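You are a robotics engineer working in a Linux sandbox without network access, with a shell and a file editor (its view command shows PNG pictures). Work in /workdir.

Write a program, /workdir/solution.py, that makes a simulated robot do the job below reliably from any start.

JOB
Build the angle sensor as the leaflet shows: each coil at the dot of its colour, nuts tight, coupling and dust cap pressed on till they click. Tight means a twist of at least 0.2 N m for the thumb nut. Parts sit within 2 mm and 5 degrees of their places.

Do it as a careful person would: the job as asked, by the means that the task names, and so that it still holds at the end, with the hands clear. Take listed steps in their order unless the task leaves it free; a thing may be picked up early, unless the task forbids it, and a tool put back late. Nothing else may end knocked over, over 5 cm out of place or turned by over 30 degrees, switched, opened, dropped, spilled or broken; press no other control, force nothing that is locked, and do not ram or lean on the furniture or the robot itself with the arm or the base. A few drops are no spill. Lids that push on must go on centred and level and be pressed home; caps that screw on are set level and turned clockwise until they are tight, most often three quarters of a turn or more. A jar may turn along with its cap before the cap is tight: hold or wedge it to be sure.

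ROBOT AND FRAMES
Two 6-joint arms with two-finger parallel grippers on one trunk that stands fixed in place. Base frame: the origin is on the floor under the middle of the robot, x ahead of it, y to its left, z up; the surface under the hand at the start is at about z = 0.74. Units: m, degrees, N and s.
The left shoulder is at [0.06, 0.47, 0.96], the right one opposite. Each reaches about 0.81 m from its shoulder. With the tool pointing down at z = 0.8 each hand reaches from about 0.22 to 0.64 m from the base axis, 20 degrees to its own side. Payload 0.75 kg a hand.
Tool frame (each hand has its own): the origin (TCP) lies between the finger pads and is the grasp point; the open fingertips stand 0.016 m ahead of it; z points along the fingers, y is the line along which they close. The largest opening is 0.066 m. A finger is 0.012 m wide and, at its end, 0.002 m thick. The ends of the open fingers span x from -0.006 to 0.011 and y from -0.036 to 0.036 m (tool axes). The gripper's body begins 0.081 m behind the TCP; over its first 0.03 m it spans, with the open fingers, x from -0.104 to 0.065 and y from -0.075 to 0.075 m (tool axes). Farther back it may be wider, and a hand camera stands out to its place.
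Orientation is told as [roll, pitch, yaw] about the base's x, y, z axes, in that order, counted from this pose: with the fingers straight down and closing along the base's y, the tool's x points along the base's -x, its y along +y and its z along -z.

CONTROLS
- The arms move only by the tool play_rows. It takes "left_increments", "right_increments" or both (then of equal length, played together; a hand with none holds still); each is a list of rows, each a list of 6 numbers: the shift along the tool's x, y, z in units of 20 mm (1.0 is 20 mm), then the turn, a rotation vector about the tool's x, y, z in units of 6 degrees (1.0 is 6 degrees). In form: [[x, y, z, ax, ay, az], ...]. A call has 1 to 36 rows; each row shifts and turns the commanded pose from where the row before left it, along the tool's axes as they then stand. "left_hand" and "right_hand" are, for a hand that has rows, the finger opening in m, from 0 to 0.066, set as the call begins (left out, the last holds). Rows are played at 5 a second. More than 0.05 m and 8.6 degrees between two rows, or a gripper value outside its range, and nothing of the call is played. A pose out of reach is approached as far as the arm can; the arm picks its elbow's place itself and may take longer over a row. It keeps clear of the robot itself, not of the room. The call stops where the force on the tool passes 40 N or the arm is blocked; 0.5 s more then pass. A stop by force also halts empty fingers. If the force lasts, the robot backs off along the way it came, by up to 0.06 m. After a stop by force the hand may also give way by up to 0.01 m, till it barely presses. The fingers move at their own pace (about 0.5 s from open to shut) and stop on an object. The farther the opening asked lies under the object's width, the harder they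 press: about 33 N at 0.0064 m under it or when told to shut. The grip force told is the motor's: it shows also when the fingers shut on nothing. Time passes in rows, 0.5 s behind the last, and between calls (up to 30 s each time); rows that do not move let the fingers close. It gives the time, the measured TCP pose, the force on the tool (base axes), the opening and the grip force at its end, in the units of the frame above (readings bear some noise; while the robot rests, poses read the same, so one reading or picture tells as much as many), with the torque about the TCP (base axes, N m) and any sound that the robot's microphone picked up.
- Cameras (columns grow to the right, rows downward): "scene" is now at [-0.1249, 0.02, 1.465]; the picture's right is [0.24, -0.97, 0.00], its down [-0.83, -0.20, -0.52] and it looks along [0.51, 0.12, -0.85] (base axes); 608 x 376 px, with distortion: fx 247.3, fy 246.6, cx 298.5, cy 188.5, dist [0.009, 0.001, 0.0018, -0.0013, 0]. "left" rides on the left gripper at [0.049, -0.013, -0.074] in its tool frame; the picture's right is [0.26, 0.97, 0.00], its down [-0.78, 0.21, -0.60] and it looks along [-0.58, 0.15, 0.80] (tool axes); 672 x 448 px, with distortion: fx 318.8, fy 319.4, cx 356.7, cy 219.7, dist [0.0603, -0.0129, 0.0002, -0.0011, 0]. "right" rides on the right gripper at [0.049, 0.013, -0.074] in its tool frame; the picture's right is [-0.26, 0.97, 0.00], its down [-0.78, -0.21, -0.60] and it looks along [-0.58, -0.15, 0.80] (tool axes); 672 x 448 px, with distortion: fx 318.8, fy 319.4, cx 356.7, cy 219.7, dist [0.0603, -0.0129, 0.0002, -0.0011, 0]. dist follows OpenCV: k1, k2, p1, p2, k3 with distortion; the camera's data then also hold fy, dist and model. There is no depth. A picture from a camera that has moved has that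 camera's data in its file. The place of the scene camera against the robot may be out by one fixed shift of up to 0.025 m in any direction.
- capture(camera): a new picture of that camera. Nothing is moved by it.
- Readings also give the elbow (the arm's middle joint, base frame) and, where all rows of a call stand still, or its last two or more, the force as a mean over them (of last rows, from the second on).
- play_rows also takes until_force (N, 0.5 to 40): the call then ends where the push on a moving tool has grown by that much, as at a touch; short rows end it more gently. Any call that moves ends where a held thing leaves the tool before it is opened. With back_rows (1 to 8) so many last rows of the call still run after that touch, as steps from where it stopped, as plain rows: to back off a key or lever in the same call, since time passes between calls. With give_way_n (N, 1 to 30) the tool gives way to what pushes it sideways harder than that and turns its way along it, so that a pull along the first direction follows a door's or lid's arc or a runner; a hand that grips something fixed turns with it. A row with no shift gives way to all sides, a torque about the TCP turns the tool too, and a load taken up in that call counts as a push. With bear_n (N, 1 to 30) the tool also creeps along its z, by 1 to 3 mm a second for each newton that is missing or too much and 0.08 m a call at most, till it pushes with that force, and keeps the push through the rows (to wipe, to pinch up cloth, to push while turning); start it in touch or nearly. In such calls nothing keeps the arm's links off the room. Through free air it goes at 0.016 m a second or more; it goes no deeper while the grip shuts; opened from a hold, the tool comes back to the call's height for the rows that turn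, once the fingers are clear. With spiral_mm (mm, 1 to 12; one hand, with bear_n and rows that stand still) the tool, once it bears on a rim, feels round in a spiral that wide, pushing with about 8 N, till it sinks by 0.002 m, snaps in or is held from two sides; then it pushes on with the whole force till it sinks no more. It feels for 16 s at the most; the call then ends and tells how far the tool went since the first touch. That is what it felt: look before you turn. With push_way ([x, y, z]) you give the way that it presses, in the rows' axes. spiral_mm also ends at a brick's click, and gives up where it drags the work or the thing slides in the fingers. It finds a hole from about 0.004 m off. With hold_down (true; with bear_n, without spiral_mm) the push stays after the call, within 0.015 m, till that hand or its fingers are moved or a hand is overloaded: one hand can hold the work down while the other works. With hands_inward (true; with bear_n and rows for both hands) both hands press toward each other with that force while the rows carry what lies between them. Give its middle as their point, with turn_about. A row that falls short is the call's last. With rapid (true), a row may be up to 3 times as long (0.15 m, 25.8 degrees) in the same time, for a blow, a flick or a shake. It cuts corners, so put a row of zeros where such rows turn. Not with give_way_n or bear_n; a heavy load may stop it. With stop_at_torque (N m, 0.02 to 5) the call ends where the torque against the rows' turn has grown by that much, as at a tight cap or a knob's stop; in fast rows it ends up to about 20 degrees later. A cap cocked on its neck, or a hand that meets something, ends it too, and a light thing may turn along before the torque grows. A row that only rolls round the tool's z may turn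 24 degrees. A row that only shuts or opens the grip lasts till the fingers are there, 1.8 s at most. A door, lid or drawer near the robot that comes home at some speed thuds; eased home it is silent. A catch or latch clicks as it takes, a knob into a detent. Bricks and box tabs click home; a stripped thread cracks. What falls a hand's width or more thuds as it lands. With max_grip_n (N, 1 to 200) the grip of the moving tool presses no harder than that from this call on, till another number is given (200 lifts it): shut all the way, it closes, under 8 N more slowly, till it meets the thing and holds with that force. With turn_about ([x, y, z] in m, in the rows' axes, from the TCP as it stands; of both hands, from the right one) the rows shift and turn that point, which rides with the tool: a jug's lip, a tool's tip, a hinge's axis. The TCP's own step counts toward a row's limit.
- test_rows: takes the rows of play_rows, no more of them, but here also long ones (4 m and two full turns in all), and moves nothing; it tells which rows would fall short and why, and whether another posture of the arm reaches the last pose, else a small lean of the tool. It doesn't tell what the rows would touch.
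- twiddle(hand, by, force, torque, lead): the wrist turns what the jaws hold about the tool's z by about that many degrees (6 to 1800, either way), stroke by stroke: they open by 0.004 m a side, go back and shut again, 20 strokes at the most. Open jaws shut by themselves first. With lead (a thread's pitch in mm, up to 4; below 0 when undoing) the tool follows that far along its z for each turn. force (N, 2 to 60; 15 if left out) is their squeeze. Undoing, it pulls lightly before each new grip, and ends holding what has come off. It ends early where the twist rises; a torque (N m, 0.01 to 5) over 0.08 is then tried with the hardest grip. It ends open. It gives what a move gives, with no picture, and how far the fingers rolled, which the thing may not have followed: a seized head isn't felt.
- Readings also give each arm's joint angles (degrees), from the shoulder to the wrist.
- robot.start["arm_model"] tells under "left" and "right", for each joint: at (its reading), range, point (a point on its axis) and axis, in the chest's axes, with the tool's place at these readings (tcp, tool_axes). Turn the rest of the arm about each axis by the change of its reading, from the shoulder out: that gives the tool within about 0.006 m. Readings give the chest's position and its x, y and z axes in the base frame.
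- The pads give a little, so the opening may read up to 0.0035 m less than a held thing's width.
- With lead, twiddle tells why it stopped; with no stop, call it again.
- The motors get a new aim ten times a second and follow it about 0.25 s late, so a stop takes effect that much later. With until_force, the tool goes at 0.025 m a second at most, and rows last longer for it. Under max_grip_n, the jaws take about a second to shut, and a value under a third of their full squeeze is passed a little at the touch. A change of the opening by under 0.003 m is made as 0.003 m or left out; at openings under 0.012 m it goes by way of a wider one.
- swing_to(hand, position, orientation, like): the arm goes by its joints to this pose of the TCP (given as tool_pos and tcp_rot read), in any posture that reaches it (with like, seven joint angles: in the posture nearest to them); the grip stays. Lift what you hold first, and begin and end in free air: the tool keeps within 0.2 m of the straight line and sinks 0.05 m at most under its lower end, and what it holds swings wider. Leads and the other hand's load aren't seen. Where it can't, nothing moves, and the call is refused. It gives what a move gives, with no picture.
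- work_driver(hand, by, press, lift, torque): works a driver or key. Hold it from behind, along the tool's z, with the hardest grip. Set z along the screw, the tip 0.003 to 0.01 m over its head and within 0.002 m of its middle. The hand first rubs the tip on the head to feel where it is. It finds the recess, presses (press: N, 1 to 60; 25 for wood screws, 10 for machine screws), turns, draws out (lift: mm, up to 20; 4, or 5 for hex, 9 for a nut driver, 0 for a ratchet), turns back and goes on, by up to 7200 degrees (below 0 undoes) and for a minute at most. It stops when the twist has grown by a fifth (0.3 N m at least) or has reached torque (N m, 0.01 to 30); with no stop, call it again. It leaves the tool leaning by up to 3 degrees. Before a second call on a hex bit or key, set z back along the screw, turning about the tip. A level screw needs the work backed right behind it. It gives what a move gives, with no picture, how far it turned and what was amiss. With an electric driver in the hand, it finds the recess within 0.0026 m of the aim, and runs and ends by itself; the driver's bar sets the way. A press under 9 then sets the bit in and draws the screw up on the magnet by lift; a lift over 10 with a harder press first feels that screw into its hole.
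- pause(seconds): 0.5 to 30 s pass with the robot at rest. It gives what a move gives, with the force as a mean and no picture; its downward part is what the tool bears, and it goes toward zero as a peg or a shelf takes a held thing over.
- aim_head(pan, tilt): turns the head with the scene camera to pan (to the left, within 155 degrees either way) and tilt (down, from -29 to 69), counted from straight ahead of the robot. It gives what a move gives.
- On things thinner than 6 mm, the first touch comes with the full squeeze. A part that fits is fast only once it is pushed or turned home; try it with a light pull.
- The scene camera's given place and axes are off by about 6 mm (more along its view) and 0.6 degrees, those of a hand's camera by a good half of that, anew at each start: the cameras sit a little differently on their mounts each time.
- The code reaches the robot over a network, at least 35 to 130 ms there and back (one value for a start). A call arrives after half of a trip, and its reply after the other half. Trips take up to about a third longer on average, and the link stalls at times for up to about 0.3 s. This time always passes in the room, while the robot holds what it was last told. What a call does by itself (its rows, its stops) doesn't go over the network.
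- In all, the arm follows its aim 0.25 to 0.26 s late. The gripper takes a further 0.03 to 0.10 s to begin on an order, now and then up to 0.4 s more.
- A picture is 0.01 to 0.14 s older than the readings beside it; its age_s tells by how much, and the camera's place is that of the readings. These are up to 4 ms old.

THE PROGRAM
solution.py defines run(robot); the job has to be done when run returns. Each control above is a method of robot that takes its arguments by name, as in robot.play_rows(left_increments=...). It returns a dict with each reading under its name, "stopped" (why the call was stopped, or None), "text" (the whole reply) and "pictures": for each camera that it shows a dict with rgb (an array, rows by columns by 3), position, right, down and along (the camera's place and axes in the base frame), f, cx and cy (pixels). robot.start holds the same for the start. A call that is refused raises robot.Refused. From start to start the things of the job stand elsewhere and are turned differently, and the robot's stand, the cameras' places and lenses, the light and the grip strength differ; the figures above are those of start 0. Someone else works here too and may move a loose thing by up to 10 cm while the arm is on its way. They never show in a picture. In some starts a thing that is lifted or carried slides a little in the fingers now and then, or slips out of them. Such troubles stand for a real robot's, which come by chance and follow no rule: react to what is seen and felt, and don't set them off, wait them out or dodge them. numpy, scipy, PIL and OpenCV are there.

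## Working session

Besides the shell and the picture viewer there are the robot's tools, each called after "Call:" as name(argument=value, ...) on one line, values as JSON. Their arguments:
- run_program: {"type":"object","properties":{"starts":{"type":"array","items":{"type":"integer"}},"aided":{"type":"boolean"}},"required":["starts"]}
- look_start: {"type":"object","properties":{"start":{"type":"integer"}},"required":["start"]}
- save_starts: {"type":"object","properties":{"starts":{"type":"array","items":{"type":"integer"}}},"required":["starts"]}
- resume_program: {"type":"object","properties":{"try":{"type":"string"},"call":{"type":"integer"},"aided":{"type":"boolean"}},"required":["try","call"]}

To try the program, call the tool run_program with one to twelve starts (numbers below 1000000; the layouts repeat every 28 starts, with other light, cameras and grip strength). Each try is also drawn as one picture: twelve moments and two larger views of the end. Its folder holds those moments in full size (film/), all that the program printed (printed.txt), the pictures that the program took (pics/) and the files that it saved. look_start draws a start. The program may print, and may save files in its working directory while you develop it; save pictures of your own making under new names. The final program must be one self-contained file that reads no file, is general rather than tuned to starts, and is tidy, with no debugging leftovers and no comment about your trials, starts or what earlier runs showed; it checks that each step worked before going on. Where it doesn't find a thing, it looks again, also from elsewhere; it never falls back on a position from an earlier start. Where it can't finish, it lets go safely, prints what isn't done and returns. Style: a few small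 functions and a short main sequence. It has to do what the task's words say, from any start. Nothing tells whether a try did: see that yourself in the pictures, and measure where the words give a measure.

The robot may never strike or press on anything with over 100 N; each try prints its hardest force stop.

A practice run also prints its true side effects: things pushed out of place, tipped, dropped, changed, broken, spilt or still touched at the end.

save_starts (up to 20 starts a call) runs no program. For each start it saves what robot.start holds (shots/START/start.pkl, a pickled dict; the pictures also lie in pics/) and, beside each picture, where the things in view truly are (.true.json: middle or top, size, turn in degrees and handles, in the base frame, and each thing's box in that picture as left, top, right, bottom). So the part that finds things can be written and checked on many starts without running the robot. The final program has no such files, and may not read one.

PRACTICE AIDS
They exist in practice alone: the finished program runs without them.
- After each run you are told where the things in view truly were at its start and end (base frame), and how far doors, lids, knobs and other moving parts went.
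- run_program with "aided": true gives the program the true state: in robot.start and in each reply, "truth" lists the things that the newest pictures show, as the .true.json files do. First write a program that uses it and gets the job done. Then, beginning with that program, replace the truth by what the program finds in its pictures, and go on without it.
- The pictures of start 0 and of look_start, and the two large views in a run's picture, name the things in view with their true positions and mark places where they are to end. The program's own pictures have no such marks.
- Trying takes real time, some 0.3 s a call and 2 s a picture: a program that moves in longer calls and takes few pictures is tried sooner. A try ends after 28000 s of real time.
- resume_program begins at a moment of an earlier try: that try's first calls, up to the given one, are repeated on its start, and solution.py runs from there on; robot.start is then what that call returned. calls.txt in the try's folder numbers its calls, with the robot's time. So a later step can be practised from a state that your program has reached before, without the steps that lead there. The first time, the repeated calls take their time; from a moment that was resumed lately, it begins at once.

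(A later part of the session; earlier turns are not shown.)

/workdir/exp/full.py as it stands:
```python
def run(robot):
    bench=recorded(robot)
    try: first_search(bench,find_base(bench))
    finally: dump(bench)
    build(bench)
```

View /workdir/v/a.png

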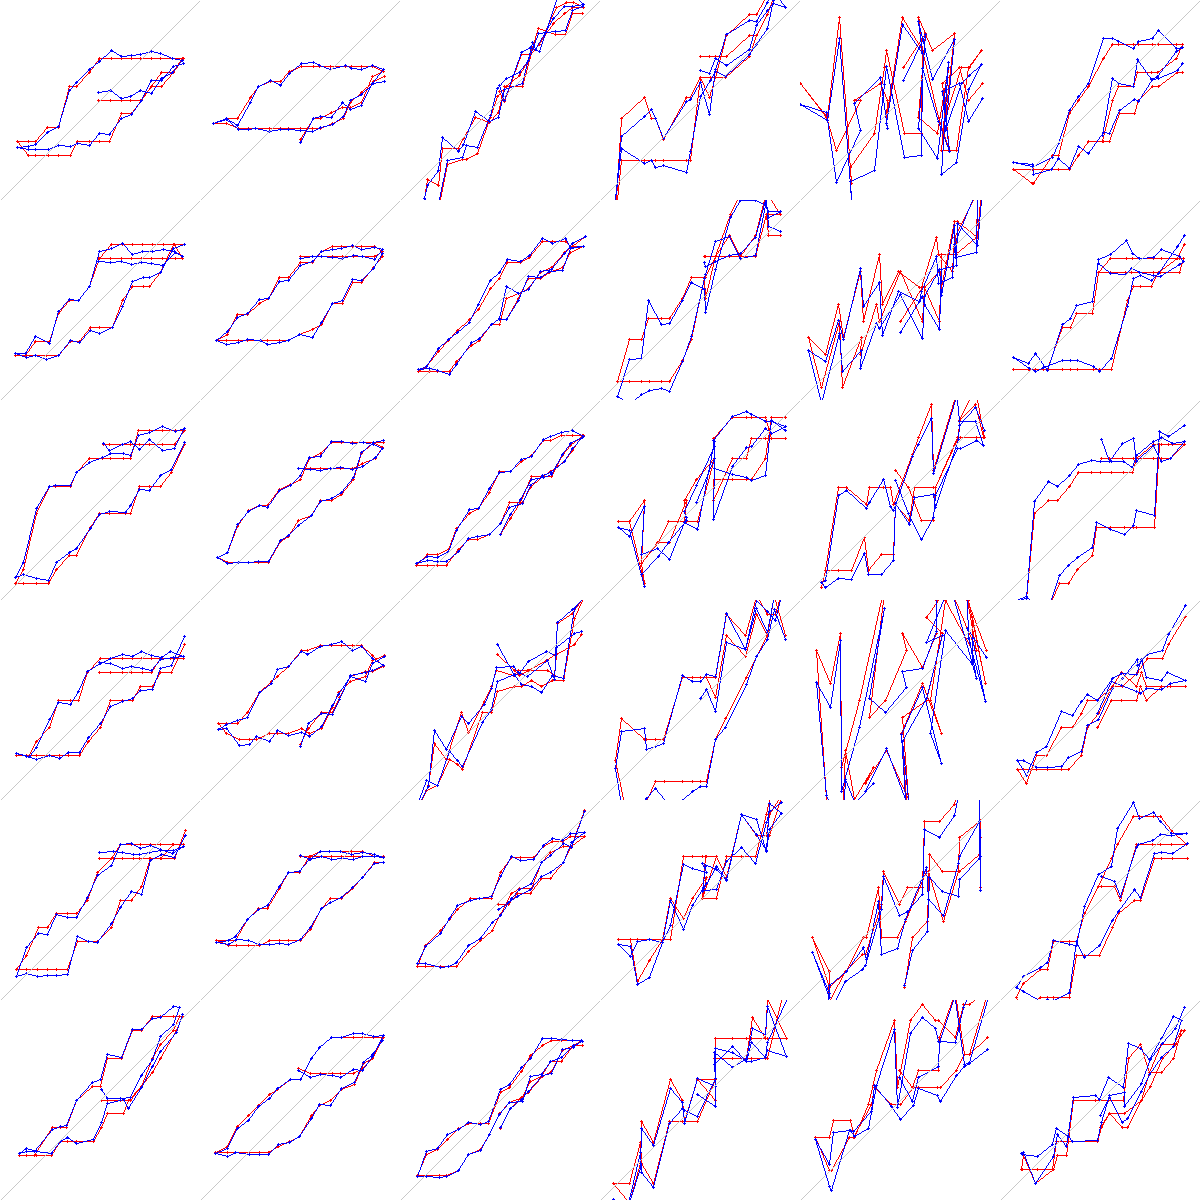

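```bash
cd /workdir && wc -l src/*.py exp/lib.py exp/full.py && cat src/a_geom.py src/c_arm.py
```

```text
    79 src/a_geom.py
   269 src/b_vis.py
   223 src/c_arm.py
    73 src/d_models.py
   271 src/e_bench.py
   229 src/f_survey.py
   175 src/g_plan.py
   167 src/h_hand.py
   423 src/i_build.py
    92 exp/lib.py
     5 exp/full.py
  2006 total
import functools
import itertools
from collections import namedtuple

import cv2
import numpy as np
from scipy.ndimage import maximum_filter1d
from scipy.optimize import least_squares
from scipy.sparse.csgraph import dijkstra
from scipy.spatial.transform import Rotation

MM = 0.001
DEG = np.pi / 180
UP = np.array([0.0, 0.0, 1.0])


class Mishap(Exception):
    """A step did not work and is to be tried afresh."""


# ---------------------------------------------------------------- poses

def turn(vector):
    return cv2.Rodrigues(np.asarray(vector, float))[0]


def turn_of(matrix):
    return Rotation.from_matrix(matrix).as_rotvec()


def rot_y(angle):
    return turn([0, angle, 0])


def rot_z(angle):
    return turn([0, 0, angle])


def pose(place=(0, 0, 0), axes=np.eye(3)):
    out = np.eye(4)
    out[:3, :3], out[:3, 3] = axes, place
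    return out


def inv(a):
    return pose(-a[:3, :3].T @ a[:3, 3], a[:3, :3].T)


def carry(a, points):
    return np.asarray(points) @ a[:3, :3].T + a[:3, 3]


def shifted(a, by):
    return pose(a[:3, 3] + by, a[:3, :3])


def nudged(a, step):
    """The pose shifted by step[:3] and turned about its own origin by step[3:]."""
    return pose(a[:3, 3] + step[:3], turn(step[3:]) @ a[:3, :3])


def step_between(a, b):
    return np.r_[b[:3, 3] - a[:3, 3], turn_of(b[:3, :3] @ a[:3, :3].T)]


def unit(v):
    return v / np.maximum(np.linalg.norm(v, axis=-1, keepdims=True), 1e-12)


def polar(radius, degrees):
    return radius * np.cos(degrees * DEG), radius * np.sin(degrees * DEG)


def yaw_of(a):
    return np.arctan2(a[1, 0], a[0, 0])


def wrap(angle):
    return (angle + np.pi) % (2 * np.pi) - np.pi


# ---------------------------------------------------------------- the arms

SIDES = {"left": -1, "right": 1}
DOWN = np.diag([-1.0, 1.0, -1.0])
UPPER_ARM, UPPER_ARM_BEND, FOREARM, HAND = np.hypot(0.0595, 0.3), np.arctan2(0.0595, 0.3), 0.3, 0.1997
JOINT_LOW = np.array([-75, -98, 28, -169, 10, -169]) * DEG
JOINT_HIGH = np.array([125, 68, 170, 169, 121, 169]) * DEG
FRICTION = np.array([0.2, 0.65, 0.36, 0.07, 0.08, 0.2]) * DEG
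STIFFNESS = np.array([3, 4.7, 4, 1, 2.4, 0.2]) / DEG
ROW_UNITS = np.array([20 * MM] * 3 + [6 * DEG] * 3)
OPEN = 0.066
FINGER = np.array([(14.6, -1.4, 9.2, 0.2, 2.3), (-42, -26, 24.3, 5, 27), (-47, -28, 28, 5.4, 29), (-54, -29, 29.8, 6, 30),
                   (-61, -29, 26, 6, 30), (-81, -24, 22, 4, 30)]) * MM  # sections: z, span in x, span in y


def box_points(x, y, z, pitch):
    """Points on the faces of a box whose spans are given in mm."""
    lines = [np.linspace(low, high, int((high - low) / pitch) + 2) for low, high in (x, y, z)]
    grid = np.stack(np.meshgrid(*lines), -1).reshape(-1, 3)
    return grid[((grid == grid.min(0)) | (grid == grid.max(0))).any(1)] * MM


def finger_points(opening, heights, across):
    """Points round one finger's sections at these heights along the tool."""
    x0, x1, y0, y1 = (np.interp(-heights, -FINGER[:, 0], column)[:, None] for column in FINGER.T[1:])
    a, b = (g.ravel() for g in np.meshgrid(np.linspace(0, 1, across), [0, 0.5, 1]))
    points = np.broadcast_arrays(x0 + a * (x1 - x0), opening / 2 + y0 + b * (y1 - y0), heights[:, None])
    return np.stack(points, -1).reshape(-1, 3)


@functools.lru_cache(64)
def gripper_points(side, opening):
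    finger = finger_points(opening, np.r_[14.6:-20:-3.5, -20:-82:-6] * MM, 6)
    camera = box_points((-7.5, 7.5), (-7.5, 7.5), (-15, 0), 5) @ turn(np.array([-0.15 * side, -0.62, 0])).T
    return np.vstack([finger, finger * [1, -1, 1], camera + np.array([49, 13 * side, -74]) * MM,
                      box_points((-30, 30), (-75, 75), (-106, -81), 12), box_points((30, 60), (-20, 20), (-104, -90), 10),
                      box_points((-104, -66), (-48, 48), (-145, -105), 19), box_points((-36, 36), (-36, 36), (-230, -106), 30)])


def shoulder(side):
    return np.array([0.06, -0.47 * side, 0.96])


def tool_pose(side, q):
    heading = rot_z(side * q[0])
    reach = UPPER_ARM * rot_y(q[1] + UPPER_ARM_BEND)[:, 2] + FOREARM * rot_y(q[1] + q[2])[:, 2]
    axes = heading @ rot_y(q[1] + q[2]) @ rot_z(side * q[3]) @ rot_y(q[4]) @ rot_z(side * q[5])
    return pose(shoulder(side) + heading @ reach + HAND * axes[:, 2], axes)


def joints_for(side, tool):
    """Joint angles for a tool pose or a stack of them; a pose out of reach gives a straight elbow."""
    wrist = tool[..., :3, 3] - HAND * tool[..., :3, 2] - shoulder(side)
    heading = np.arctan2(wrist[..., 1], wrist[..., 0])
    out, up = np.hypot(wrist[..., 0], wrist[..., 1]), wrist[..., 2]
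    bend = np.arccos(np.clip((out ** 2 + up ** 2 - UPPER_ARM ** 2 - FOREARM ** 2) / (2 * UPPER_ARM * FOREARM), -1, 1))
    lean = np.arctan2(out, up) - np.arctan2(FOREARM * np.sin(bend), UPPER_ARM + FOREARM * np.cos(bend))
    ch, sh, cp, sp = np.cos(heading), np.sin(heading), np.cos(lean + bend), np.sin(lean + bend)
    forearm = np.stack([ch * cp, sh * cp, -sp, -sh, ch, 0 * ch, ch * sp, sh * sp, cp], -1).reshape(heading.shape + (3, 3))
    m = forearm @ tool[..., :3, :3]
    return np.stack([side * heading, lean - UPPER_ARM_BEND, bend + UPPER_ARM_BEND,
                     side * np.arctan2(m[..., 1, 2], m[..., 0, 2]), np.arccos(np.clip(m[..., 2, 2], -1, 1)),
                     side * np.arctan2(m[..., 2, 1], -m[..., 2, 0])], -1)


def jacobian(side, q):
    tool = tool_pose(side, q)
    return np.array([step_between(tool, tool_pose(side, q + step)) for step in 1e-5 * np.eye(6)]).T / 1e-5


def sag(side, q):
    """How far the joints give under the weight of the arm."""
    lever = -jacobian(side, q)[2]
    upper, fore = lever[1] - lever[2], FOREARM * np.sin(q[1] + q[2])
    hand = lever[2] - fore
    return np.array([0, 3 * upper + 2.1 * fore + 0.5 * hand, 1.9 * fore + hand, 3.3 * lever[3], 1.6 * lever[4], 0]) * DEG


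def line_between(a, b, stride, swing=7 * DEG):
    """Poses along the straight way from a to b, b included."""
    step = step_between(a, b)
    count = max(1, int(np.ceil(max(np.linalg.norm(step[:3]) / stride, np.linalg.norm(step[3:]) / swing) - 0.05)))
    return [nudged(a, step * (k + 1) / count) for k in range(count)]


class Arm:
    """One arm. Poses are true ones: the joints' offsets, sag and friction are allowed for here."""

    def __init__(self, robot, name):
        self.robot, self.name, self.side = robot, name, SIDES[name]
        self.offsets, self.bias, self.way = np.zeros(6), np.zeros(6), np.zeros(6)
        self.heard = ""
        self.take(robot.start)
        self.goal, self.command = self.joints, self.reading
        self.nominal_mount = self.mount = inv(self.reading) @ camera_pose(robot.start["pictures"][name])
        self.lens = View(robot.start["pictures"][name], self.mount)
        self.mask_fingers(self.lens)

    def take(self, reply):
        axes = Rotation.from_euler("xyz", reply[self.name + "_tcp_rot"], degrees=True).as_matrix() @ DOWN
        self.reading = pose(reply[self.name + "_tool_pos"], axes)
        self.width = reply[self.name + "_width"]
        self.heard += reply.get("heard") or ""

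    @property
    def joints(self):
        return joints_for(self.side, self.reading) + self.offsets

    @property
    def tool(self):
        return tool_pose(self.side, self.joints)

    def room(self, tools):
        """The least room that any joint has left in these poses."""
        q = joints_for(self.side, tools) - self.offsets
        return np.minimum(q - JOINT_LOW, JOINT_HIGH - q).min(-1)

    def aim(self, tool):
        """The pose to command next so that the tool comes to this one."""
        q = joints_for(self.side, tool)
        self.way = np.clip(self.way + (q - self.goal) / (0.04 * DEG), -1, 1)
        self.goal = q
        q = q - self.offsets - sag(self.side, q) - self.bias + FRICTION * self.way
        return tool_pose(self.side, np.clip(q, JOINT_LOW - 4 * DEG, JOINT_HIGH + 4 * DEG))

    def rows_to(self, command):
        rows = []
        for stop in line_between(self.command, command, 45 * MM, 8 * DEG):
            step = inv(self.command) @ stop
            row = np.round(np.r_[step[:3, 3], turn_of(step[:3, :3])] / ROW_UNITS, 2)
            self.command = self.command @ pose((row * ROW_UNITS)[:3], turn((row * ROW_UNITS)[3:]))
            rows.append(row.tolist())
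        return rows

    def play(self, rows, opening=None, **options):
        """Plays the rows and returns why they stopped short, if they did; losing a part is a mishap."""
        if opening is not None:
            options[self.name + "_hand"] = float(np.clip(opening, 0, OPEN))
        for first in range(0, len(rows), 36):
            reply = self.robot.play_rows(**{self.name + "_increments": rows[first:first + 36]}, **options)
            self.take(reply)
            if reply["stopped"]:
                note("STOP", reply["stopped"][:110])
                self.goal, self.command = self.joints, self.reading
                if "left the tool" in reply["stopped"]:
                    raise Mishap("the part slipped out of the fingers")
                return reply["stopped"]
        return None

    def follow(self, tools, **options):
        return self.play([row for tool in tools for row in self.rows_to(self.aim(tool))], **options)

    def learn(self):
        """After a move through free air, takes what is left of the error as the joints' bias."""
        self.bias = np.clip(self.bias + self.joints - self.goal, -2 * DEG, 2 * DEG)
        self.goal = self.joints

    def move(self, tool, stride=20 * MM, **options):
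        return self.follow(line_between(tool_pose(self.side, self.goal), tool, stride), **options)

    def glide(self, tools, **options):
        """Follows poses that lie in free air."""
        if self.follow(tools, **options):
            raise Mishap("the arm met something on its way")
        self.learn()

    def go(self, tool, stride=10 * MM, **options):
        self.glide(line_between(tool_pose(self.side, self.goal), tool, stride), **options)

    def settle(self, tool, points, sideways, height, tries=3):
        """Corrects the tool's pose till points that ride with it are that near their places."""
        for _ in range(tries):
            miss = carry(self.tool, points) - carry(tool, points)
            if np.linalg.norm(miss[:, :2], axis=1).max() < sideways and abs(miss[:, 2].mean()) < height:
                break
            self.go(tool)

    def relax(self):
        """Stops pressing on whatever the tool touches."""
        here = self.tool
        self.goal, self.way = self.joints, np.zeros(6)
        self.follow([here] * 2)

    def leaning(self, tool, depth):
        """The pose to aim at so that the shoulder alone presses down by this much."""
        q = joints_for(self.side, tool)
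        return tool_pose(self.side, q + np.eye(6)[1] * depth / np.linalg.norm(tool[:2, 3] - shoulder(self.side)[:2]))

    def pressing(self, tool, point, force):
        """The pose to aim at so that a point that rides with the tool presses straight down with this force."""
        q = joints_for(self.side, tool)
        load = np.r_[-force * UP, np.cross(tool[:3, :3] @ point, -force * UP)]
        return tool_pose(self.side, q + jacobian(self.side, q).T @ load / STIFFNESS)

    def swing(self, tool):
        self.bias[:] = 0
        command = self.aim(tool)
        self.take(self.robot.swing_to(
            hand=self.name, position=command[:3, 3].tolist(),
            orientation=Rotation.from_matrix(command[:3, :3] @ DOWN).as_euler("xyz", degrees=True).tolist(),
            like=np.insert(joints_for(self.side, command) / DEG, 2, 0).tolist()))
        self.command = command

    def grip(self, opening, **options):
        return self.play([[0] * 6], opening, **options)

    def look(self):
        picture = self.robot.capture(camera=self.name)["pictures"][self.name]
        read = joints_for(self.side, camera_pose(picture) @ inv(self.nominal_mount))
        view = View(picture, tool_pose(self.side, read + self.offsets) @ self.mount)
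        view.read_joints = read
        self.mask_fingers(view)
        return view

    def mask_fingers(self, view):
        for (top, *_), (bottom, *_) in zip(FINGER, FINGER[1:]):
            for way in (1, -1):
                pixels = view.pixels(finger_points(self.width, np.linspace(top, bottom, 5), 5) * [1, way, 1], self.mount)
                hull = cv2.convexHull(np.rint(pixels[pixels[:, 0] > -999]).astype(np.int32))
                cv2.fillConvexPoly(view.free, hull, 0)
                cv2.polylines(view.free, [hull], True, 0, 7 if top == FINGER[0, 0] else 15)
```

```bash
cd /workdir && cat src/h_hand.py src/i_build.py
```

```text
# ---------------------------------------------------------------- taking parts up and setting them down

class Grip:
    """A part in a hand; hold is the tool's pose in the part's frame."""

    def __init__(self, arm, part, hold):
        self.arm, self.part, self.hold = arm, part, hold

    def on_tool(self, points):
        return carry(inv(self.hold), points)

    def look(self, others=()):
        """Sees how the part truly sits; it swivels most easily about the line between the fingers."""
        view = self.arm.look()
        tool, kind = view.camera @ inv(self.arm.mount), self.part.kind
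        guess = tool @ inv(self.hold)
        pivot = carry(guess, kind.grip)
        spread = spread_of([2, 0.6, 2], [1.5, 6, 2], tool[:3, :3], guess[:3, 3] - pivot)
        best = Fit(guess, 0.0, 0, None)
        for swivel in (0, 12, -12, 25, -25, 45, -45):
            start = pose(pivot, turn(tool[:3, 1] * swivel * DEG)) @ pose(-pivot) @ guess
            fit = search_shape(view, kind.shape, start, spread, others, reach=18, reaches=(8, 6, 4, 3, 2, 2, 1.5))
            best = fit if fit.score > best.score + 0.05 * (swivel != 0) else best
            if best.score > 0.6 * kind.clarity:
                break
        log("held", view, self.arm, fit=best, kind=kind.name)
        note_fit("held", best, inv(self.hold), inv(tool) @ best.pose)
        if best.score < 0.3:
            raise Mishap("the %s does not show between the fingers" % kind.name)
        self.hold, self.part.pose = inv(best.pose) @ tool, best.pose
        return view


def close_look(bench, view, part):
    """The pose of a loose part as a near picture shows it, or None if it is not there."""
    kind, others = part.kind, bench.things([part])
    lever = part.pose[:3, 3] - part.middle
    place = search_shape(view, kind.shape, part.pose, spread_of([3, 3, 2], [4, 4, 5], lever=lever), others, 16, 3, (6, 4, 3, 2, 2, 1.5)).pose
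    score = agreement([view], kind, place, others)
    if score < SURE:
        floor = TABLE if not on_fixture(bench, part.middle) else kind.shape.lowest(part.pose)
        score, place = max((score + 0.05, place), recognise([view], kind, part.middle[:2], floor, others), key=lambda f: f[0])
    log("loose", view, None, fit=Fit(place, score, 0, None), kind=kind.name)
    note_fit("loose", Fit(place, score, 0, None), part.pose, place)
    if score < 0.45:
        return None
    if place[2, 2] > np.cos(3 * DEG) and abs(place[2, 3] - TABLE) < 2.5 * MM:
        upright = pose(np.r_[place[:2, 3], TABLE], rot_z(yaw_of(place)))
        place = fit_shape([view], kind.shape, upright, spread_of([2, 2, 0.2], [0.3, 0.3, 3]), others, (4, 3, 2, 1.5)).pose
    return place


def approach(bench, move):
    """Brings the open hand near the part and looks at it; tells whether it lies as was thought."""
    part, arm = move.part, move.arm
    bench.make_way(arm)
    bench.travel(arm, backed(part.pose @ move.hold, 0.05), opening=OPEN)
    place = close_look(bench, arm.look(), part)
    if place is None:
        bench.parts.remove(part)
        bench.doubted.append((part.kind, part.middle))
        search(bench, part.middle)
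        return False
    change = step_between(part.pose @ move.hold, place @ move.hold)
    part.pose = place
    return np.linalg.norm(change[:3]) < 5 * MM and np.linalg.norm(change[3:]) < 7 * DEG


def mark_obstacle(bench, arm, clear_of):
    """Notes that something stands under the fingertips."""
    for way in (1, -1):
        tip = carry(arm.tool, [0.004, way * (arm.width / 2 + 0.002), 0.015])
        cells = (np.linalg.norm(CHART.xy - tip[:2], axis=-1) < 0.005) & ~footprint(clear_of, 0.001)
        bench.relief[cells] = np.maximum(bench.relief[cells], tip[2])


def take(bench, move):
    """Picks the part up and looks how it sits between the fingers."""
    part, arm, kind = move.part, move.arm, move.part.kind
    tool, pinch = part.pose @ move.hold, carry(inv(move.hold), [kind.grip])
    arm.go(backed(tool, 0.02), opening=kind.width + 2 * SLACK, max_grip_n=60)
    arm.settle(backed(tool, 0.02), pinch, 1.2 * MM, 2 * MM)
    if arm.move(tool, 5 * MM) or np.linalg.norm(carry(arm.tool, pinch) - carry(tool, pinch)) > 4 * MM:
        mark_obstacle(bench, arm, part)
        raise Mishap("something is in the way of the fingers")
    arm.learn()
    arm.settle(tool, pinch, 1.0 * MM, 0.8 * MM, 2)
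    arm.grip(0)
    note("gripped", arm.width / MM, (carry(arm.tool, pinch) - carry(tool, pinch))[0] / MM)
    if abs(arm.width + MM - kind.width) > 3 * MM:
        arm.grip(kind.width + 2 * SLACK)
        raise Mishap("the fingers did not close on the " + kind.name)
    held = inv(arm.tool) @ part.pose
    bench.grip = Grip(arm, part, inv(shifted(held, carry(held, kind.grip) * [0, -1, 0])))
    bench.parts.remove(part)
    arm.go(lifted(tool, bench.headroom(part.pose)))
    bench.grip.look()
    return bench.grip


def release(bench, grip):
    """Opens the hand without disturbing the part, and backs off."""
    arm, here = grip.arm, grip.arm.tool
    grip.part.pose = here @ inv(grip.hold)
    arm.relax()
    arm.grip(grip.part.kind.width + 2 * SLACK)
    bench.grip = None
    bench.parts.append(grip.part)
    arm.go(backed(here, 0.05))


def set_down(bench, grip, places):
    """Puts the held part on the mat, in the first of these poses that is easy, or else in the easiest."""
    arm, best = grip.arm, (AWKWARD, None)
    for place in places:
        turns, costs = turns_about(bench, grip, place, LIFT)
        best = min(best, (costs.min(), turns[costs.argmin()]), key=lambda option: option[0])
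        if best[0] < 3:
            break
    place = best[1]
    if place is None:
        raise Mishap("there is no place to put the %s down" % grip.part.kind.name)
    bench.travel(arm, lifted(place @ grip.hold, LIFT))
    grip.look()
    tool, middle = place @ grip.hold, grip.on_tool([grip.part.shape.middle])
    arm.go(lifted(tool, 6 * MM))
    arm.settle(lifted(tool, 6 * MM), middle, 2 * MM, 1 * MM)
    arm.follow([lifted(tool, 3 * MM), tool, arm.leaning(tool, 1.5 * MM), arm.leaning(tool, 2.5 * MM)])
    release(bench, grip)
    grip.part.pose = place


def fetch(bench, kind, goal):
    """Gets a part of this kind into a hand with a hold that suits the goal, regrasping on the mat as needed."""
    regrasp = REGRASP
    for _ in range(12):
        parts = [part for part in bench.parts if part.kind is kind]
        move = plan(bench, parts, goal(Part(kind, np.eye(4))), regrasp) if parts else None
        if move is None:
            bench.parts = [part for part in bench.parts if part.kind is not kind]
            search(bench)
        elif approach(bench, move):
            grip = take(bench, move)
            if move.place is None:
                return grip
            set_down(bench, grip, itertools.chain([move.place], rests(bench, move.part, move.place[2, 2] < 0.7)))
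            regrasp += 0.5
    raise Mishap("no %s was found that can be taken" % kind.name)


def recover(bench):
    """Gets the hands clear after a mishap; what is still held is put aside and what fell is looked for."""
    grip, spot = bench.grip, bench.grip and bench.grip.arm.tool[:3, 3]
    for arm in bench.arms:
        if arm.tool[2, 3] < BASE_TOP + 0.13:
            arm.relax()
            arm.bias[:] = 0
            rising = [lifted(arm.tool, height) for height in np.arange(0.01, BASE_TOP + 0.14 - arm.tool[2, 3], 0.01)]
            arm.glide([tool for tool in rising if arm.room(tool) > -2 * DEG] or [arm.tool])
    if grip and grip.arm.width > 0.3 * grip.part.kind.width:
        set_down(bench, grip, rests(bench, grip.part, True))
    elif grip:
        bench.grip = None
        bench.doubted.append((grip.part.kind, spot))
        search(bench, spot)


# ---------------------------------------------------------------- fitting parts to the sensor

GOLDEN_ANGLE = 137.5


class Seat:
    """A part's place in the sensor (mm). The part meets what guides it at gate above that place, and the
    fingers can take it down to short above it."""

    def __init__(self, kind, at, height, gate, method, short=0.0):
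        self.kind, self.pose, self.gate, self.method, self.short = kind, pose(np.r_[at, height] * MM), gate * MM, method, short * MM
        self.holes = np.array([hole + (0,) for hole in (RODS if kind.keyed else [(0, 0)])]) * MM


def search_offset(count):
    """The next point of a widening spiral, along and across the line of sight; depth is seen less well."""
    return np.array(polar(0.6 * MM * np.sqrt(max(count - 2, 0)), GOLDEN_ANGLE * count)) * [1.5, 0.9]


def sensor_in(bench, view, others):
    """The sensor's pose as this picture has it, which takes out what the calibration leaves."""
    fit = fit_shape([view], bench.sensor, bench.base, spread_of(0.8, 0.15), others, reaches=(4, 3, 2, 1.5))
    log("sensor", view, None, fit=fit)
    note_fit("sensor", fit, bench.base, fit.pose)
    return fit.pose


def shaft_tip(bench):
    return carry(bench.shaft.pose, SHAFT.height * UP)


def sight_shaft(bench, arm):
    """Looks from above how the shaft leans in its one bearing."""
    tools = viewpoints(bench, arm, bench.base[:3, 3] + 0.05 * UP, (0.16, 0.2), margin=0.02)
    if len(tools):
        bench.travel(arm, tools[np.argmax(unit((tools @ arm.mount)[:, :3, 3] - bench.base[:3, 3])[:, 2])], opening=OPEN)
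        view = arm.look()
        base = sensor_in(bench, view, [(SHAFT.shape, bench.shaft.pose)])
        upright = base @ pose(MM * UP)
        leans = [(0, 0)] + [polar(lean * DEG, heading) for lean in (3.5, 6.5) for heading in range(0, 360, 30)]
        fits = [fit_shape([view], SHAFT.shape, upright, spread_of([0.7, 0.7, 1], [5, 5, 0.1]), [(bench.sensor, base)],
                          start=nudged(upright, np.r_[0, 0, 0, lean, 0])) for lean in leans]
        best = max(fits, key=lambda fit: fit.score)
        log("lean", view, arm, fit=best, kind=SHAFT.name)
        note_fit("lean", best, upright, best.pose)
        bench.shaft.pose = bench.base @ inv(base) @ best.pose


class Fitting:
    """A held part on its way into its seat."""

    def __init__(self, bench, grip, seat):
        self.bench, self.grip, self.arm, self.seat = bench, grip, grip.arm, seat
        self.headroom = bench.headroom(bench.base @ seat.pose)
        self.turns, self.costs = turns_about(bench, grip, lifted(bench.base @ seat.pose, seat.short), self.headroom)
        if self.costs.min() > 2 * AWKWARD:
            raise Mishap("the %s sits too far askew in the fingers" % seat.kind.name)
        self.choose_turn(self.costs.argmin())

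    def choose_turn(self, index):
        self.place = lifted(inv(self.bench.base) @ self.turns[index], -self.seat.short)
        self.home, self.holes = self.bench.base @ self.place @ self.grip.hold, self.grip.on_tool(self.seat.holes)

    def aim(self):
        """Looks at the part and the sensor together and sets home, the tool's pose with the part in its seat."""
        view = self.grip.look(self.bench.things())
        base = sensor_in(self.bench, view, [(self.grip.part.shape, self.grip.part.pose)])
        self.home, self.holes = base @ self.place @ self.grip.hold, self.grip.on_tool(self.seat.holes)
        self.sight = unit((self.home[:3, 3] - view.camera[:3, 3]) * [1, 1, 0])
        note_truth(self.bench, self.grip, base)
        if self.arm.room(self.home) < -2 * DEG:
            raise Mishap("the %s has turned too far in the fingers" % self.seat.kind.name)

    def come_over(self, aside=np.zeros(3)):
        self.bench.travel(self.arm, shifted(self.home, aside + self.headroom * UP))

    def miss(self):
        """From the holes' places in the seat to where they are now."""
        return carry(self.arm.tool, self.holes) - carry(self.home, self.holes)

    def height(self):
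        return self.miss()[:, 2].mean()

    def hover(self, height, aside=np.zeros(3)):
        """Rises or sinks to this height over the seat, aims afresh, and comes to rest there."""
        self.arm.goal = self.arm.joints
        self.arm.go(shifted(self.home, aside + (height + 2 * MM) * UP), 6 * MM)
        self.aim()
        self.arm.go(shifted(self.home, aside + height * UP), 3 * MM)
        self.arm.settle(shifted(self.home, aside + height * UP), self.holes, 1.2 * MM, 1.2 * MM, 2)

    def peck(self, height, offset, rise=5 * MM * UP, force=5, wiggle=1.3 * MM):
        """Sets the part down at this height, shifted and turned by offset, and rubs it round a little.
        Returns how it is shifted and turned in the end."""
        arm, centre = self.arm, carry(self.home, self.holes).mean(0)

        def at(step):
            return pose(centre + np.r_[step[:2], height], rot_z(step[2])) @ pose(-centre) @ self.home

        def bearing_on(tool, share=1.0):
            return arm.leaning(arm.pressing(tool, self.holes.mean(0), share * force / 2), share * min(force, 5) / 2 * MM)

        touch, twist = at(offset), DEG * self.seat.kind.keyed
        path = [shifted(touch, rise)] * 2 + [shifted(touch, rise * [1, 1, 0.5]), touch, bearing_on(touch, 0.5), bearing_on(touch)]
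        rubs = [bearing_on(at(offset + np.r_[polar(wiggle, a), twist * np.sin(1.5 * a * DEG)])) for a in range(0, 451, 90) if wiggle]
        arm.goal = arm.joints
        arm.follow(path + rubs + path[-1:])
        return np.r_[self.miss().mean(0)[:2], turn_of(arm.tool[:3, :3] @ self.home[:3, :3].T)[2] * self.seat.kind.keyed]

    def feel_in(self, gate, depth=2.5 * MM, aside=np.zeros(3), force=5, fresh=True):
        """Pecks at the guide's mouth in a widening pattern till the part sinks in by depth."""
        trim = np.zeros(3)
        for count in range(30):
            if count % 6 == 0 and (count or fresh):
                self.hover(gate + 5 * MM, aside)
                trim /= 2
            along, across = search_offset(count)
            wanted = along * self.sight + across * np.cross(UP, self.sight)
            wanted[2] = 0.15 * DEG * np.sqrt(count) * np.sin(2.0 * count) * self.seat.kind.keyed
            got = self.peck(gate, wanted + trim, 5 * MM * UP + aside, force)
            note_peck(self, count, got, gate)
            if self.height() < gate - depth:
                centre = carry(self.home, self.holes).mean(0)
                self.home = pose(centre + np.r_[got[:2], 0], rot_z(got[2])) @ pose(-centre) @ self.home
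                return
            trim = np.clip(trim + 0.4 * (wanted - got), -3 * np.array([MM, MM, DEG]), 3 * np.array([MM, MM, DEG]))
        raise Mishap("the %s does not go in" % self.seat.kind.name)

    def lower(self):
        """Takes the part down along its guide, shaking it where it sticks."""
        arm = self.arm
        for attempt in range(6):
            before, arm.goal = self.height(), arm.joints
            end = lifted(self.home, max(before - 0.012, 0) if attempt or before < 0.02 else before / 2 - 0.005)
            path = line_between(arm.tool, end, 3 * MM) + [arm.leaning(end, 3 * MM)]
            if attempt:
                path = [shifted(tool, np.r_[polar(1.2 * MM, 90 * k), 0]) for k, tool in enumerate(path + path[-1:] * 3)] + path[-1:]
            arm.follow(path)
            note("lower", self.miss().mean(0) / MM)
            if self.height() < 1.5 * MM or attempt and self.height() > before - 0.7 * MM:
                break

    def bear_down(self, forces, done):
        """Presses the held part down ever harder till done says so."""
        for force in forces:
            stopped = self.arm.follow([self.arm.pressing(lifted(self.home, self.height()), self.holes[0], force)] * 3)
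            note("bear", force, self.miss()[0] / MM, self.arm.heard)
            if stopped or done():
                break

    def on_guide(self):
        """Whether the picture shows the part upright and in line with its seat."""
        self.aim()
        off = inv(self.home @ inv(self.grip.hold)) @ self.grip.part.pose
        return off[2, 2] > np.cos(9 * DEG) and np.linalg.norm(off[:2, 3]) < 4 * MM


def press_from_above(bench, arm, seat, axes, opening):
    """Presses a part home with the tips of the open fingers."""
    axes = tool_axes(np.arctan2(-axes[0, 1], axes[1, 1]), np.arcsin(axes[2, 0] * -1))[0]
    tip = np.array([4 + 5 * np.clip(-axes[2, 0] / 0.06, -1, 1), 0, 15.6]) * MM
    top = carry(bench.base @ seat.pose, seat.kind.height * UP)
    tool, over = pose(top - axes @ tip, axes), seat.gate + 4 * MM
    arm.go(lifted(tool, over + 0.01), opening=opening)
    arm.go(lifted(tool, over))
    arm.settle(lifted(tool, over), [tip], 0.7 * MM, 1.5 * MM)
    height = seat.short
    arm.move(lifted(tool, height), 2 * MM)
    for force in (4, 8, 12, 16, 20, 24, 28, 28):
        before, height = height, (carry(arm.tool, tip) - top)[2]
        note("press", force, (carry(arm.tool, tip) - top) / MM, arm.heard)
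        if force > 16 and height < 0.5 * MM and height > before - 0.3 * MM:
            break
        if arm.move(arm.pressing(lifted(tool, height), tip, force), 3 * MM):
            break
    arm.goal = arm.joints
    arm.move(lifted(tool, over))
    arm.go(backed(tool, 0.05))


def in_seat(bench, arm, part, seat):
    """Looks whether a part that was let go sits in its seat; if not, its pose is what the picture shows."""
    arm.grip(OPEN)
    view, shape = arm.look(), part.shape
    base = sensor_in(bench, view, [(shape, part.pose)])
    others, home = [(bench.sensor, base)], base @ seat.pose
    lean = 5 if part.kind is SHAFT else 0.5
    tilts = [np.r_[0, 0, 0, polar(tilt * DEG, heading), 0] for tilt, heading in [(0, 0)] + [(5, a) for a in range(0, 360, 60)]]
    seated = max((fit_shape([view], shape, home, spread_of([0.5, 0.5, 0.3], [lean, lean, 0.3]), others, (4, 3, 2, 1.5), nudged(home, tilt))
                  for tilt in tilts[:1 if lean < 1 else None]), key=lambda fit: fit.score)
    starts = [nudged(home, tilt) for tilt in tilts] + [lifted(home, z) for z in np.arange(0.004, seat.gate + 0.002, 0.004)] + [part.pose]
    free = max((fit_shape([view], shape, start, spread_of([0.7, 0.7, 3], [5, 5, 0.5]), others, (5, 3, 2, 1.5)) for start in starts),
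               key=lambda fit: fit.score * min(1, fit.count / (0.6 * seated.count + 1)))
    log("seated", view, arm, fit=seated, free=tuple(free), kind=part.kind.name)
    note_seated(bench, part, seated, free, home)
    good = [fit for fit in (seated, free) if fit.score > max(0.4 * part.kind.clarity, 0.9 * free.score)
            and abs(fit.pose[2, 3] - home[2, 3]) < 1.4 * MM and fit.pose[2, 2] > np.cos((3.5 + 1.5 * lean) * DEG)]
    part.pose = bench.base @ inv(base) @ (good + [free])[0].pose
    return bool(good)


def slide_on(bench, grip, seat):
    """Fits a part that slides freely once it has found its guide."""
    fitting, gate, aside = Fitting(bench, grip, seat), seat.gate, np.zeros(3)
    if seat.kind.keyed:
        aside = pass_over_shaft(fitting)
    else:
        fitting.come_over()
    for _ in range(4):
        fitting.feel_in(gate, aside=aside)
        fitting.lower()
        if fitting.height() > seat.gate - 4.5 * MM:
            gate = fitting.height()
        elif fitting.on_guide():
            release(bench, grip)
            return in_seat(bench, grip.arm, grip.part, seat)
    raise Mishap("the %s does not slide on" % seat.kind.name)


def pass_over_shaft(fitting):
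    """Takes the middle hole over the leaning shaft; returns how far aside the part must keep above its gate."""
    bench, arm = fitting.bench, fitting.arm
    lean = shaft_tip(bench) - carry(bench.base, fitting.seat.pose[:3, 3])
    tip, aside = lean[2] - fitting.seat.kind.shape.tubes[0, 2], lean * [1, 1, 0]
    fitting.come_over(aside)
    fitting.hover(lean[2] + 5 * MM, aside)
    if tip - 13 * MM > fitting.seat.gate + 5 * MM:
        arm.go(shifted(fitting.home, 0.8 * aside + (tip - 14 * MM) * UP), 3 * MM)
        return np.zeros(3)
    arm.go(shifted(fitting.home, 0.8 * aside + (fitting.seat.gate + 7 * MM) * UP), 3 * MM)
    return 0.45 * aside


def press_into_base(bench, grip, seat):
    """Starts the first bearing in its seat and presses it home."""
    fitting = Fitting(bench, grip, seat)
    fitting.come_over()
    fitting.hover(seat.gate + 5 * MM)
    fitting.peck(seat.gate, np.r_[4.5 * MM * fitting.home[:2, 1], 0], wiggle=0)
    note("rim", fitting.height() / MM)
    fitting.feel_in(fitting.height(), 1.0 * MM, fresh=False)
    return finish_pressing(fitting, 0.02)


def press_over_shaft(bench, grip, seat):
    """Takes the second bearing over the shaft's tip and shoulder into the hub and presses it home."""
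    fitting = Fitting(bench, grip, seat)
    lean = shaft_tip(bench) - carry(bench.base, seat.pose[:3, 3])
    fitting.come_over(lean * [1, 1, 0])
    fitting.home = shifted(fitting.home, lean * [1, 1, 0])
    fitting.feel_in(lean[2], aside=lean * [1, 1, 0])
    fitting.arm.goal = fitting.arm.joints
    fitting.arm.move(lifted(fitting.home, 0.018), 3 * MM)
    fitting.aim()
    for force in (5, 5, 8, 8, 12, 12, 16, 16, 20, 20, 25):
        fitting.peck(min(fitting.height(), 0.013), np.zeros(3), 2 * MM * UP, force)
        note("shoulder", force, fitting.miss()[0] / MM)
        if fitting.height() < 0.0075:
            break
    return finish_pressing(fitting, 0.02)


def finish_pressing(fitting, opening):
    bench, arm, seat = fitting.bench, fitting.arm, fitting.seat
    release(bench, fitting.grip)
    for _ in range(2):
        press_from_above(bench, arm, seat, fitting.home[:3, :3], opening)
        if in_seat(bench, arm, fitting.grip.part, seat):
            return True
    return False


def click_on(bench, grip, seat):
    """Presses a part onto its plug till it clicks."""
    fitting, arm = Fitting(bench, grip, seat), grip.arm
    fitting.come_over()
    arm.heard, gate = "", seat.gate
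    for _ in range(4):
        fitting.feel_in(gate, 2 * MM)
        gate = min(gate, fitting.height() + 0.5 * MM)
        fitting.bear_down((5, 10, 15, 20, 24, 28), lambda: "snap" in arm.heard or "click" in arm.heard)
        if "snap" in arm.heard or "click" in arm.heard or fitting.height() < 0:
            release(bench, grip)
            return in_seat(bench, arm, grip.part, seat)
    raise Mishap("the %s does not click" % seat.kind.name)


# ---------------------------------------------------------------- the thumb nuts

PITCH = 1 * MM


def longest_arc(costs):
    """The last index and the length of the longest run of easy turns."""
    easy = np.tile(costs < costs.min() + 2, 2)
    runs = np.array([len(list(itertools.takewhile(bool, easy[:end + 1][::-1][:len(costs) // 2]))) for end in range(len(costs), len(easy))])
    merit = [run - 0.5 * np.take(costs, range(end - run + 1, end + 1), mode="wrap").max(initial=0) for end, run in enumerate(runs)]
    end = int(np.argmax(merit))
    return end, (runs[end] - 1) * 2 * np.pi / len(costs)


def turned(fitting, angle, height, offset=np.zeros(2)):
    """The tool's pose with the nut turned clockwise by angle from home."""
    centre = carry(fitting.home, fitting.holes[0])
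    return pose(centre + np.r_[offset, height], rot_z(-angle)) @ pose(-centre) @ fitting.home


def stroke(fitting, arc, height, force, offset=np.zeros(2), **options):
    """Turns the nut clockwise, following its pitch; returns how far, and whether the twist stopped it."""
    arm, angles = fitting.arm, np.linspace(0, arc, int(arc / (7.5 * DEG)) + 2)
    path = [turned(fitting, a, max(height - PITCH * a / (2 * np.pi), 0), offset) for a in angles]
    stopped = arm.follow([arm.pressing(tool, fitting.holes[0], force) for tool in path], **options)
    done = -turn_of(arm.tool[:3, :3] @ path[len(path) // 2][:3, :3].T)[2] + angles[len(path) // 2]
    note_stroke(fitting, done, stopped)
    return done, bool(stopped)


def start_thread(fitting, arc):
    """Sets the nut on its rod and turns it till a light pull no longer lifts it."""
    arm, gate = fitting.arm, fitting.seat.gate
    for count in range(10):
        fitting.hover(gate + 5 * MM)
        along, across = search_offset(count and 2 * count + 2)
        wanted, trim = along * fitting.sight + across * np.cross(UP, fitting.sight), np.zeros(3)
        for _ in range(4):
            got = fitting.peck(gate, wanted + trim, force=3, wiggle=0)
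            note_peck(fitting, count, got, gate)
            if np.linalg.norm(got - wanted) < 0.5 * MM:
                break
            trim += 0.6 * (wanted - got)
        done, _ = stroke(fitting, arc, fitting.height(), 4, (wanted + trim)[:2])
        before, arm.goal = fitting.height(), arm.joints
        arm.follow([lifted(arm.tool, z * MM) for z in (2, 4, 6, 6)])
        note("pull", (fitting.height() - before) / MM)
        if fitting.height() < before + 3 * MM:
            arm.relax()
            return done
        arm.glide([turned(fitting, a, gate + 7 * MM) for a in np.linspace(done, 0, int(arc / (7.5 * DEG)) + 2)])
    raise Mishap("the nut does not take the thread")


def screw_on(bench, grip, seat):
    """Starts a nut on its rod and turns it, stroke by stroke, till it is tight."""
    fitting, arm = Fitting(bench, grip, seat), grip.arm
    first, arc = longest_arc(fitting.costs)
    note("arc", arc / DEG)
    fitting.choose_turn(first)
    fitting.come_over()
    total = done = start_thread(fitting, arc)
    stops = 0
    while stops < 2 and total < 9 * 2 * np.pi:
        height = max(seat.gate - PITCH * total / (2 * np.pi), 0)
        arm.relax()
        arm.grip(NUT.width + 2 * SLACK)
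        arm.glide([turned(fitting, a, height) for a in np.linspace(done, -2 * DEG, int(done / (7.5 * DEG)) + 2)] + [turned(fitting, 0, height)])
        arm.settle(turned(fitting, 0, height), fitting.holes, 1 * MM, 0.8 * MM, 2)
        arm.grip(0)
        if abs(arm.width + MM - NUT.width) > 3 * MM:
            raise Mishap("the nut came off its rod")
        done, stopped = stroke(fitting, arc, height, 0, stop_at_torque=0.3)
        total, stops = total + done, stops + 1 if stopped else 0
    release(bench, grip)
    return in_seat(bench, arm, grip.part, seat) and stops == 2


# ---------------------------------------------------------------- the job

def seats(bench):
    """The seats in the leaflet's order; within a step, the hardest to reach comes first."""
    def far_first(step):
        def distance(seat):
            return min(np.linalg.norm(carry(bench.base, seat.pose[:3, 3]) - shoulder(arm.side)) for arm in bench.arms)
        return sorted(step, key=distance, reverse=True)

    coils = [COILS[max(COILS, key=lambda colour: votes[colour])] for votes in bench.dots]
    return [Seat(BEARING, (0, 0), 0, 5.8, press_into_base, short=4.5),
            *far_first(Seat(kind, at, 0, 25, slide_on) for kind, at in zip(coils, CORES)),
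            Seat(SHAFT, (0, 0), 1, 9, slide_on),
            *far_first(Seat(SPACER, at, 0, 57.4, slide_on) for at in RODS),
            Seat(BOARD, (0, 0), 38, 19.4, slide_on),
            Seat(PLATE, (0, 0), 40, 17.4, slide_on),
            Seat(BEARING, (0, 0), 56, 10, press_over_shaft, short=4.5),
            *far_first(Seat(NUT, at, 52, 5.4, screw_on) for at in RODS),
            Seat(CAP, CONNECTOR, 54, 10, click_on),
            Seat(COUPLING, (0, 0), 70, 10, click_on)]


def add_to_sensor(bench, part, seat):
    bench.parts.remove(part)
    bench.fitted.append(seat.kind)
    if seat.kind is SHAFT:
        bench.shaft = part
        return
    bench.sensor = bench.sensor.joined(part.shape, seat.pose[:3, 3])
    if seat.method is press_over_shaft:
        bench.sensor, bench.shaft = bench.sensor.joined(SHAFT.shape, MM * UP), None


def install(bench, seat):
    """Fits one part, trying afresh after a mishap; tells whether it sits in its seat."""
    def goal(part):
        place = lifted(bench.base @ seat.pose, seat.short)
        return Station(bench, part, place, bench.headroom(place), 5, 60 * DEG * (seat.kind is NUT))

    trouble = False
    for _ in range(8):
        try:
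            if trouble:
                recover(bench)
            trouble = False
            if bench.shaft and seat.kind in (BOARD, PLATE, BEARING):
                sight_shaft(bench, min(bench.arms, key=lambda arm: np.linalg.norm(arm.tool[:3, 3] - bench.base[:3, 3])))
            grip = fetch(bench, seat.kind, goal)
            if seat.method(bench, grip, seat):
                add_to_sensor(bench, grip.part, seat)
                return True
            print("The %s is not in its seat yet." % seat.kind.name)
        except Mishap as mishap:
            print("Trying again:", mishap)
            trouble = True
    return False
```

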